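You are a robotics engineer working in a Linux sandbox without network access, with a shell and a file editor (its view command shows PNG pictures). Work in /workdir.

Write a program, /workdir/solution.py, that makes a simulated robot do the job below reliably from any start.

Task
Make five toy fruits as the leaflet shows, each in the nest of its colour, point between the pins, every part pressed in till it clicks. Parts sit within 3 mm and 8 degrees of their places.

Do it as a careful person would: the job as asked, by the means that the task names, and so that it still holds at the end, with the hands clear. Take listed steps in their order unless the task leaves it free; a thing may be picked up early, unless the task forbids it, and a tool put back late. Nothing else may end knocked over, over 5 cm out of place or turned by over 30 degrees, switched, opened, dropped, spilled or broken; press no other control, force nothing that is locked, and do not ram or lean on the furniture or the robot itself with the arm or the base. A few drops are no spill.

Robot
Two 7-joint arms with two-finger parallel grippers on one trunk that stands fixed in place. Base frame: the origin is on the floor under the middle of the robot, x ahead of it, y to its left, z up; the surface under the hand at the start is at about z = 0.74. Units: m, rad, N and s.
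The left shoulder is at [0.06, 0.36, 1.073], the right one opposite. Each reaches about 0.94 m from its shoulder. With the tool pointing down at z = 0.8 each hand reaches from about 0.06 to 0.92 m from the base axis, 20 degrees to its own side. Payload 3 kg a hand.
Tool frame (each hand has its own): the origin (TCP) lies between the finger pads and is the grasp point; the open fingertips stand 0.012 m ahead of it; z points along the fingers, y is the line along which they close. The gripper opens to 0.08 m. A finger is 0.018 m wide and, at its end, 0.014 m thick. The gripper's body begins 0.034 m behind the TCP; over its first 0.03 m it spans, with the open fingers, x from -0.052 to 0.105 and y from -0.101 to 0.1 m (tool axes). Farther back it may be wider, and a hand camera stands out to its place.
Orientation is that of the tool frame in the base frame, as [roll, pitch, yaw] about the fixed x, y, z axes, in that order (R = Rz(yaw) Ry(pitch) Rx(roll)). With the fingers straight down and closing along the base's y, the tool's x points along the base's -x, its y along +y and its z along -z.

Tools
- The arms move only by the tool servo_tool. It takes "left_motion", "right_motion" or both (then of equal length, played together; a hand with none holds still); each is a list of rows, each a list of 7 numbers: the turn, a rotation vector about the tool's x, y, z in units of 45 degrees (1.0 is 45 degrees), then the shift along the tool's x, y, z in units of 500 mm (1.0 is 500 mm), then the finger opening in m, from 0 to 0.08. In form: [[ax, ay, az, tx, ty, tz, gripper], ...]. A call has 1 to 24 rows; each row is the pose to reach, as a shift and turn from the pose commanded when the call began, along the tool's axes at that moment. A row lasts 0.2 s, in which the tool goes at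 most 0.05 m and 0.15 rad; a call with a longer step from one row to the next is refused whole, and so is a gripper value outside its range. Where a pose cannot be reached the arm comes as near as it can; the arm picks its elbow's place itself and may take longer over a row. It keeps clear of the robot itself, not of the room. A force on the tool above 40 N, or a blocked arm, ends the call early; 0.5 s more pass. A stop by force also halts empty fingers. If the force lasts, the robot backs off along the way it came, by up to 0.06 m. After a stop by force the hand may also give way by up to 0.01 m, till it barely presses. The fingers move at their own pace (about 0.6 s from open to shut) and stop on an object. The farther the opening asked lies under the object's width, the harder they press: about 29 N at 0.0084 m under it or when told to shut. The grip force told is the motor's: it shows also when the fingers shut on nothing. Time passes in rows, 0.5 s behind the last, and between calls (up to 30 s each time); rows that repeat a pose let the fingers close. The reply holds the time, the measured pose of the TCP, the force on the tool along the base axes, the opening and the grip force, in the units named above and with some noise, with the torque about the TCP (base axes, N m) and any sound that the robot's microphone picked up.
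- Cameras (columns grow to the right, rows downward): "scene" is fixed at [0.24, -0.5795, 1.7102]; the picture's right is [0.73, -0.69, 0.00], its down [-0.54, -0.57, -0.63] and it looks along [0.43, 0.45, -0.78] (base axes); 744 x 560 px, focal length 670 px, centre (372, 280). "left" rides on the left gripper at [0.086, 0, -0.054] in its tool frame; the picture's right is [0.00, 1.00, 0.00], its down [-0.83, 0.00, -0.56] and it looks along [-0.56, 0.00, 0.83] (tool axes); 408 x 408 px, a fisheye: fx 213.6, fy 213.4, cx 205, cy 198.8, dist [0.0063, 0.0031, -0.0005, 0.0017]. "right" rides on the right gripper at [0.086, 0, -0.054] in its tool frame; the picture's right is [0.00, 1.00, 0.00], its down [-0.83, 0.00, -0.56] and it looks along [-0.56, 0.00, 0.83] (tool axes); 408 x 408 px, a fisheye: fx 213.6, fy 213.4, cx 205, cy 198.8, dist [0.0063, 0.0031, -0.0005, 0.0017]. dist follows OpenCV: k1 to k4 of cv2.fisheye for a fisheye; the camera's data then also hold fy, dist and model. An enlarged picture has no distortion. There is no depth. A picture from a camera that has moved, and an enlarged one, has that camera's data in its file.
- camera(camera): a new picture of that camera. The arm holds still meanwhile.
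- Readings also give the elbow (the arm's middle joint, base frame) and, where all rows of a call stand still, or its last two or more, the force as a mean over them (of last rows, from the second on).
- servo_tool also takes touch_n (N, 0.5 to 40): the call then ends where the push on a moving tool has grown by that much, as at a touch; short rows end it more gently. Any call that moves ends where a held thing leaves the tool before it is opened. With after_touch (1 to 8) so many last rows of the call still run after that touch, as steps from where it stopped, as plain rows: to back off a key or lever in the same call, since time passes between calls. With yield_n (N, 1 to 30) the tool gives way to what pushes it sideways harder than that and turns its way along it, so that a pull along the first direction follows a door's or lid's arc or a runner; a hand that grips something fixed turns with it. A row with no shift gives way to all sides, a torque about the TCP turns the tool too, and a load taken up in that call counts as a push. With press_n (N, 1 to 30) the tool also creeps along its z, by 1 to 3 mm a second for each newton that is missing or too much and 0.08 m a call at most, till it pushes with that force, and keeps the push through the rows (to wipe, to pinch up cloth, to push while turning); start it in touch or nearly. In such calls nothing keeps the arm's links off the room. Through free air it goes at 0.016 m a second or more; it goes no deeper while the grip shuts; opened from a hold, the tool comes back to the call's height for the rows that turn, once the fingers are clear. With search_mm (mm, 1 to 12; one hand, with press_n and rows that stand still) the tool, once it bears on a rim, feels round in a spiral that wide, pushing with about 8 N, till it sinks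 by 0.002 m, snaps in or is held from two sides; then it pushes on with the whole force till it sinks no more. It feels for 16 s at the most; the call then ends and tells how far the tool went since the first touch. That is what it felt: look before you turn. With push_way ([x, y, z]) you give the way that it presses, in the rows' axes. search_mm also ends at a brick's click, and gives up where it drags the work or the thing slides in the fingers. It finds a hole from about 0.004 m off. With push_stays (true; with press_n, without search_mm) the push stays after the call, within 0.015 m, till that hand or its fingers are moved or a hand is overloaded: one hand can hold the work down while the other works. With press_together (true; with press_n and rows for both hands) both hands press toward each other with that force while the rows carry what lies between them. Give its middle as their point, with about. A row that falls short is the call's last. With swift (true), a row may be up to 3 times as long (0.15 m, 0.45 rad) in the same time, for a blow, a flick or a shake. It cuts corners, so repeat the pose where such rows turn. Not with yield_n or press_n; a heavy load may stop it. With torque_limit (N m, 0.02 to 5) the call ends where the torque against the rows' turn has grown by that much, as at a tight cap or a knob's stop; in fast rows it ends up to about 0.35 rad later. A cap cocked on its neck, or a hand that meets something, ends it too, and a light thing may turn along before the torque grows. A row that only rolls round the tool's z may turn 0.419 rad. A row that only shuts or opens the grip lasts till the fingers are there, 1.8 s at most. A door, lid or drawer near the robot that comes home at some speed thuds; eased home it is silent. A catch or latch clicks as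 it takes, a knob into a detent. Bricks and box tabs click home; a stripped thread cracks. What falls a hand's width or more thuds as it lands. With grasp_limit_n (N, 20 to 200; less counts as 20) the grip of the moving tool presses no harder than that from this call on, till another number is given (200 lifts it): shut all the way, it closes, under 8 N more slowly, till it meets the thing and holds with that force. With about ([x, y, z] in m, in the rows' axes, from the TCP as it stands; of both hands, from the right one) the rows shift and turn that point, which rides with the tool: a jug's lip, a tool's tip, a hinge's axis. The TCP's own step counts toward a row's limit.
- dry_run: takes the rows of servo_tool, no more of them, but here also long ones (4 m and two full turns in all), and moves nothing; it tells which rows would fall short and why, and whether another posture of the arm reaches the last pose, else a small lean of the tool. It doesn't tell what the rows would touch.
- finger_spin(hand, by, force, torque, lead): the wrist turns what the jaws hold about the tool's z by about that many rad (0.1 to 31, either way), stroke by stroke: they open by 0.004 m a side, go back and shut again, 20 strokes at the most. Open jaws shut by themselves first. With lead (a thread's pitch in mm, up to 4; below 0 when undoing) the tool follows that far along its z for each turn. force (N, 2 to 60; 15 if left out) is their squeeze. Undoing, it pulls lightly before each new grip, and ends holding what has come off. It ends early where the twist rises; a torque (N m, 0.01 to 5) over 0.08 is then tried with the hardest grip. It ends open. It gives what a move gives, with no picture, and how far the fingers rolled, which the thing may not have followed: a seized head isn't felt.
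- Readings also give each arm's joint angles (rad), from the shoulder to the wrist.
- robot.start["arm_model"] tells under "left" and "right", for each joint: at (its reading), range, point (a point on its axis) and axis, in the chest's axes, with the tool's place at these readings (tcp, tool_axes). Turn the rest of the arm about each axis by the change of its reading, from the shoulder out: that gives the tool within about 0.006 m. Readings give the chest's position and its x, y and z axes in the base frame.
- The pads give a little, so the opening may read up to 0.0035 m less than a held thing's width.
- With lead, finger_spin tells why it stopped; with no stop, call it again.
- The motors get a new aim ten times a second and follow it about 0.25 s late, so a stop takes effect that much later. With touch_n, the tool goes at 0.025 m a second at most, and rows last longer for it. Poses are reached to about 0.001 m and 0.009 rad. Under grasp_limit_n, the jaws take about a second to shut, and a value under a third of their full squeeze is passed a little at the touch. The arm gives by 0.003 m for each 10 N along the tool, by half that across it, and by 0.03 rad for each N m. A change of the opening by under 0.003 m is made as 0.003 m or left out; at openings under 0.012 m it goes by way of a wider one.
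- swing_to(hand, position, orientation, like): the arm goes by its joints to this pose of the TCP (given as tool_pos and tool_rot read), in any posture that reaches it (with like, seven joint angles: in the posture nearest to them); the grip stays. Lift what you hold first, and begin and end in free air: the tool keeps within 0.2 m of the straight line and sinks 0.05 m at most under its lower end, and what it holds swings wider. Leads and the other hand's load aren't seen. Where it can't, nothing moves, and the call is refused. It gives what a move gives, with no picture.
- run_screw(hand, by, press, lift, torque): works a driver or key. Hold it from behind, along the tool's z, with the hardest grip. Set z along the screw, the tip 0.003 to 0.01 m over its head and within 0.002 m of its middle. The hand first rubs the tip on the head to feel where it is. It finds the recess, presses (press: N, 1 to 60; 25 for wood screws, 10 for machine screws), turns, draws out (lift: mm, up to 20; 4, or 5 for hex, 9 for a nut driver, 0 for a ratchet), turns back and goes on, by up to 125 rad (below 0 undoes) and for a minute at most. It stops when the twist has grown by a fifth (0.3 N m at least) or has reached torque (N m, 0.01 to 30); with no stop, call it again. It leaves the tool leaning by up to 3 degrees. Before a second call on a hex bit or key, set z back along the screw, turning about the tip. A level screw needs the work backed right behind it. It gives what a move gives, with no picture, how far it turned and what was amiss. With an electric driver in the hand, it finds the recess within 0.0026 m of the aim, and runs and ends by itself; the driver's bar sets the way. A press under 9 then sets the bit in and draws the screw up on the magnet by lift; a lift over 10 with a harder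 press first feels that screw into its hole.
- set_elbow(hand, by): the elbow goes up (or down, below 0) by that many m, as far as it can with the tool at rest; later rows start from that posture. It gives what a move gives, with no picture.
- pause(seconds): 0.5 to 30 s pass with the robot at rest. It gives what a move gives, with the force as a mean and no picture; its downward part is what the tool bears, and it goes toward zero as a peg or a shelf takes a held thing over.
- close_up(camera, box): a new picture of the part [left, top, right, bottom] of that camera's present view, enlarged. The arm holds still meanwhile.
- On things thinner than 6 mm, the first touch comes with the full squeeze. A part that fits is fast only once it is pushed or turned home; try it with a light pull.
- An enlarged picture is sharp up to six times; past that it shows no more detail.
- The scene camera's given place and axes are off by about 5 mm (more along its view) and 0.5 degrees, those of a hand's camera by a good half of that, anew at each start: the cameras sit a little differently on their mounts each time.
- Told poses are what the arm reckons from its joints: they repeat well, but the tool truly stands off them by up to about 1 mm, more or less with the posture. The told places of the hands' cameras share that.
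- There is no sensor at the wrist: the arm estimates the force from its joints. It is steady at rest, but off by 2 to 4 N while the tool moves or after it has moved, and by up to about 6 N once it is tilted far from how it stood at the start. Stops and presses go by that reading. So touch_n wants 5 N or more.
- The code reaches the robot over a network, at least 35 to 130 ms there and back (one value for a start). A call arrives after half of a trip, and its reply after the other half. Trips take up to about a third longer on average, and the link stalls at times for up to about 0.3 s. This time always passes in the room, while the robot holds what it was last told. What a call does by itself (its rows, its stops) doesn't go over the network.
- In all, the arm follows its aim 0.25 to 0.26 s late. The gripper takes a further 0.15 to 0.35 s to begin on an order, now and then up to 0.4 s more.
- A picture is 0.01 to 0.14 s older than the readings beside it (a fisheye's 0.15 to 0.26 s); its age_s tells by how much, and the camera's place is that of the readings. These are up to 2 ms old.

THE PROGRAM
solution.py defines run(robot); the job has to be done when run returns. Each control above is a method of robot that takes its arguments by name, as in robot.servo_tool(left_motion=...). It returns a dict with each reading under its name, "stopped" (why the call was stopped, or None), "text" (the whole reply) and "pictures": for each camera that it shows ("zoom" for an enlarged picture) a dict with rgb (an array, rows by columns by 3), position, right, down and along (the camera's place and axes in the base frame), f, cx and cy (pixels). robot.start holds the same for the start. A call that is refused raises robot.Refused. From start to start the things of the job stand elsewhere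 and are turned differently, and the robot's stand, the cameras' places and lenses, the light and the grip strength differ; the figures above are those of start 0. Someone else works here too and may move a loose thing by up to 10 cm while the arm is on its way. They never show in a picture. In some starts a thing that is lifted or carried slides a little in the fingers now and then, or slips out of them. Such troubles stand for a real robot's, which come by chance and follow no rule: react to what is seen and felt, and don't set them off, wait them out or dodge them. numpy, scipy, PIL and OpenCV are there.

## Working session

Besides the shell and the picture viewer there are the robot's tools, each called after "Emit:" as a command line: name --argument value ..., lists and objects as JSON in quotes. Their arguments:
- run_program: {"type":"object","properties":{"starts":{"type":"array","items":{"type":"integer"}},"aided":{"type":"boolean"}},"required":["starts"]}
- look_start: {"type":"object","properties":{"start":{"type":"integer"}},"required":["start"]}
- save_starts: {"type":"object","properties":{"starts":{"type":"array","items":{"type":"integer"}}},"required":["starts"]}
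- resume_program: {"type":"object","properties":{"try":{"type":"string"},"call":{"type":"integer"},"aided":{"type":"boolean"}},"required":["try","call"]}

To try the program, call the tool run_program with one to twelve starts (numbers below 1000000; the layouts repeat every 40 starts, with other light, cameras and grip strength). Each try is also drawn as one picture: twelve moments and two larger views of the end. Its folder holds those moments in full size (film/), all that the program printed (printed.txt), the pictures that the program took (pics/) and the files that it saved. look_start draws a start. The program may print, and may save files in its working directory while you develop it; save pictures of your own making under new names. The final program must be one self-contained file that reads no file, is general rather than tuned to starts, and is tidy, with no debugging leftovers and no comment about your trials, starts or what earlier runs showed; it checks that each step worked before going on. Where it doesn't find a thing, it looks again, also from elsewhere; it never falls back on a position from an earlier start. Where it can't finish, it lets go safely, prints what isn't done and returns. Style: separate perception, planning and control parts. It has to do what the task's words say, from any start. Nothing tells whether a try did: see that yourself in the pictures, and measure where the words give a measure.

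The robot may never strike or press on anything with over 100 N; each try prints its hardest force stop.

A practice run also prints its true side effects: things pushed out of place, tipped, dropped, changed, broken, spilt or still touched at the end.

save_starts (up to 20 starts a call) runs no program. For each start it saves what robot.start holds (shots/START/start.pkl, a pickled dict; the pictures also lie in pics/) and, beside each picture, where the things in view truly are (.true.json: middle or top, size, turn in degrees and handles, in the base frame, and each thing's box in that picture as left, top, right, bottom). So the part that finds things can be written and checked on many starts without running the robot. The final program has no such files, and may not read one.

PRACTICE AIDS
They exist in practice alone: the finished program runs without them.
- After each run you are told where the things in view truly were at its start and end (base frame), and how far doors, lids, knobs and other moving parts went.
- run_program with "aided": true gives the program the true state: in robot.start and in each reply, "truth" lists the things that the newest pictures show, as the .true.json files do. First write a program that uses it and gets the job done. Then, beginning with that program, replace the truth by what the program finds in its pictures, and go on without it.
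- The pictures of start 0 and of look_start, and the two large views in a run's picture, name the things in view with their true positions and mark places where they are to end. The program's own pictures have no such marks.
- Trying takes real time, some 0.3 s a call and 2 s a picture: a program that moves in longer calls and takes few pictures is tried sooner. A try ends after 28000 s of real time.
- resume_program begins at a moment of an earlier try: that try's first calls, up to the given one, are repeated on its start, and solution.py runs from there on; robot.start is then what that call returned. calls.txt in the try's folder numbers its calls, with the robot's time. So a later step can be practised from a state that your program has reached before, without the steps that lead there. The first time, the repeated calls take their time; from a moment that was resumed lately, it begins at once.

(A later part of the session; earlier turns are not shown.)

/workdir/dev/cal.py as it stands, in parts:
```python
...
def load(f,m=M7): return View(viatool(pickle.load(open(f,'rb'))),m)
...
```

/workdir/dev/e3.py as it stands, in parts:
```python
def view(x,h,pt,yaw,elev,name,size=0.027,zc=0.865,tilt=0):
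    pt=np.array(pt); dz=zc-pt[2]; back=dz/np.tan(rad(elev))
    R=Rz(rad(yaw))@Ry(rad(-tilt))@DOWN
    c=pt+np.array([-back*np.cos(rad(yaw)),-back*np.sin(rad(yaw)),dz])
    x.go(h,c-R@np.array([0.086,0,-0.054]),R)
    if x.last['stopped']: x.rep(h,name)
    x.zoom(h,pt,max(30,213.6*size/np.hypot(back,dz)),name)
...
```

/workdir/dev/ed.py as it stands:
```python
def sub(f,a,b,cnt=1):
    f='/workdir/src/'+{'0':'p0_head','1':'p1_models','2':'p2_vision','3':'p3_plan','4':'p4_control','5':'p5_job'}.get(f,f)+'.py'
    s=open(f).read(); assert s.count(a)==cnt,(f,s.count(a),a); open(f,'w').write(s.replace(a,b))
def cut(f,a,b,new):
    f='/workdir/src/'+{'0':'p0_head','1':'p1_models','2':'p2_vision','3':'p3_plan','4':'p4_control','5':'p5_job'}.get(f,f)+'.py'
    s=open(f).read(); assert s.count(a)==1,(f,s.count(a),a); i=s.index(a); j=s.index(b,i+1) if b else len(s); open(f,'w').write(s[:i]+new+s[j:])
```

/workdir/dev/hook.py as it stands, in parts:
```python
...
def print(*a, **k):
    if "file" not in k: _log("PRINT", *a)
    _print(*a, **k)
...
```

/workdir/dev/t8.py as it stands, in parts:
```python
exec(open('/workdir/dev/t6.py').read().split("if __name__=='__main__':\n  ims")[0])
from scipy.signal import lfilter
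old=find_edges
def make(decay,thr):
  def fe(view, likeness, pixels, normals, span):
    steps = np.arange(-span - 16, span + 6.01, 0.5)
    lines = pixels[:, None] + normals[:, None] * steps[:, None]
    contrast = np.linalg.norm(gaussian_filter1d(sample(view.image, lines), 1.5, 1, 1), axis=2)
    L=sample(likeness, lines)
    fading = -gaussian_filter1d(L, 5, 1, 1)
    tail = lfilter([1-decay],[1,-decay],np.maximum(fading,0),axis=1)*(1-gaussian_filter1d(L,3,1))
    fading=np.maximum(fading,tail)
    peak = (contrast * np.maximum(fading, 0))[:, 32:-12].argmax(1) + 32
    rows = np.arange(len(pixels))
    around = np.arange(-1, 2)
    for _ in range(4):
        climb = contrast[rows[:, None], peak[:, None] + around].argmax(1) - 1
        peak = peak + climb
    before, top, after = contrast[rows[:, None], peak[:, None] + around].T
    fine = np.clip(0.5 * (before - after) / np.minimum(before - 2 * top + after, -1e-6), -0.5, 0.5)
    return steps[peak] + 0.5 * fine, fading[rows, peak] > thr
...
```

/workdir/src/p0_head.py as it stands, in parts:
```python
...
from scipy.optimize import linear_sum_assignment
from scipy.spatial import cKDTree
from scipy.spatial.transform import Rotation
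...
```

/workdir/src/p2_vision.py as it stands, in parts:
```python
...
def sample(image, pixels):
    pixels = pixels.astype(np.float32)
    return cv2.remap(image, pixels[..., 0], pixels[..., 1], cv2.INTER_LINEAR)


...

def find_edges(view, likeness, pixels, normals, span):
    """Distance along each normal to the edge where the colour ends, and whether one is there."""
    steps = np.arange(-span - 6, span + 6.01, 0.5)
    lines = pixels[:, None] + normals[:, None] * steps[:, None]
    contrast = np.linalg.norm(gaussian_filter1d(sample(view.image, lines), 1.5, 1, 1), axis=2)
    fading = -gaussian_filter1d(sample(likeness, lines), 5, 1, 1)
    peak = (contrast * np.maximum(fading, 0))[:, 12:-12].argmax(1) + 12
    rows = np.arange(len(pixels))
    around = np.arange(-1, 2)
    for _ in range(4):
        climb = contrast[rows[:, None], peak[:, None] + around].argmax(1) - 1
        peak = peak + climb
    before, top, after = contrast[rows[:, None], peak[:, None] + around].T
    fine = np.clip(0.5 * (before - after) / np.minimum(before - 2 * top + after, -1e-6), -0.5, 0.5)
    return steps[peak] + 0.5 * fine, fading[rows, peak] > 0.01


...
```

```bash
cd /workdir/dev && python3 - <<'E'
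exec(open('ed.py').read())
sub('0','from scipy.spatial import cKDTree','from scipy.signal import lfilter\nfrom scipy.spatial import cKDTree')
cut('2','def find_edges(','    rows = np.arange(len(pixels))','''def find_edges(view, likeness, pixels, normals, span):
    """Distance along each normal to the edge where the colour ends, and whether one is there."""
    steps = np.arange(-span - 16, span + 6.01, 0.5)
    lines = pixels[:, None] + normals[:, None] * steps[:, None]
    contrast = np.linalg.norm(gaussian_filter1d(sample(view.image, lines), 1.5, 1, 1), axis=2)
    colour = sample(likeness, lines)
    fading = np.maximum(-gaussian_filter1d(colour, 5, 1, 1), 0)
    # Sheen makes the colour fade a little before the true edge.
    faded = lfilter([0.07], [1, -0.93], fading) * (1 - gaussian_filter1d(colour, 3, 1))
    fading = np.maximum(fading, faded)
    peak = (contrast * fading)[:, 32:-12].argmax(1) + 32
''')
sub('2','fading[rows, peak] > 0.01','fading[rows, peak] > 0.004')
E
python3 - <<'E'
import json,glob,collections
names=collections.Counter(); ex={}
for f in glob.glob('/workdir/shots/*/pics/*.true.json')+glob.glob('/workdir/shots/*/*.true.json'):
    d=json.load(open(f)); d=d['things'] if isinstance(d,dict) else d
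    for t in d: names[t['name']]+=1; ex[t['name']]=t
for n,c in names.items():
    if 'shell' not in n: print(c,{k:v for k,v in ex[n].items() if k!='box'})
E
ls /workdir/runs/014_start1/film; ls /workdir/runs/014_start1/*.png
```

```text
300 {'name': 'dark leaf sprig', 'centre': [0.788, -0.296, 0.758], 'size': [0.04, 0.028, 0.006], 'yaw': -87.0, 'tilt': 6, 'foot_top_z': [0.754, 0.763]}
36 {'name': 'sprig rest', 'centre': [0.776, -0.173, 0.748], 'size': [0.3, 0.044, 0.016], 'yaw': -84.0, 'tilt': 0, 'foot_top_z': [0.74, 0.756]}
18 {'name': 'small steel tray', 'centre': [0.676, 0.125, 0.747], 'size': [0.21, 0.15, 0.014], 'yaw': 15.0, 'tilt': 0, 'foot_top_z': [0.74, 0.754]}
6 {'name': 'peg board', 'centre': [0.595, -0.363, 0.756], 'size': [0.13, 0.2, 0.032], 'yaw': -69.0, 'tilt': 0, 'foot_top_z': [0.74, 0.772]}
00_0s.png
01_39s.png
02_66s.png
03_100s.png
04_126s.png
05_179s.png
06_224s.png
07_312s.png
08_388s.png
09_536s.png
10_628s.png
11_724s.png
/workdir/runs/014_start1/film.png
```

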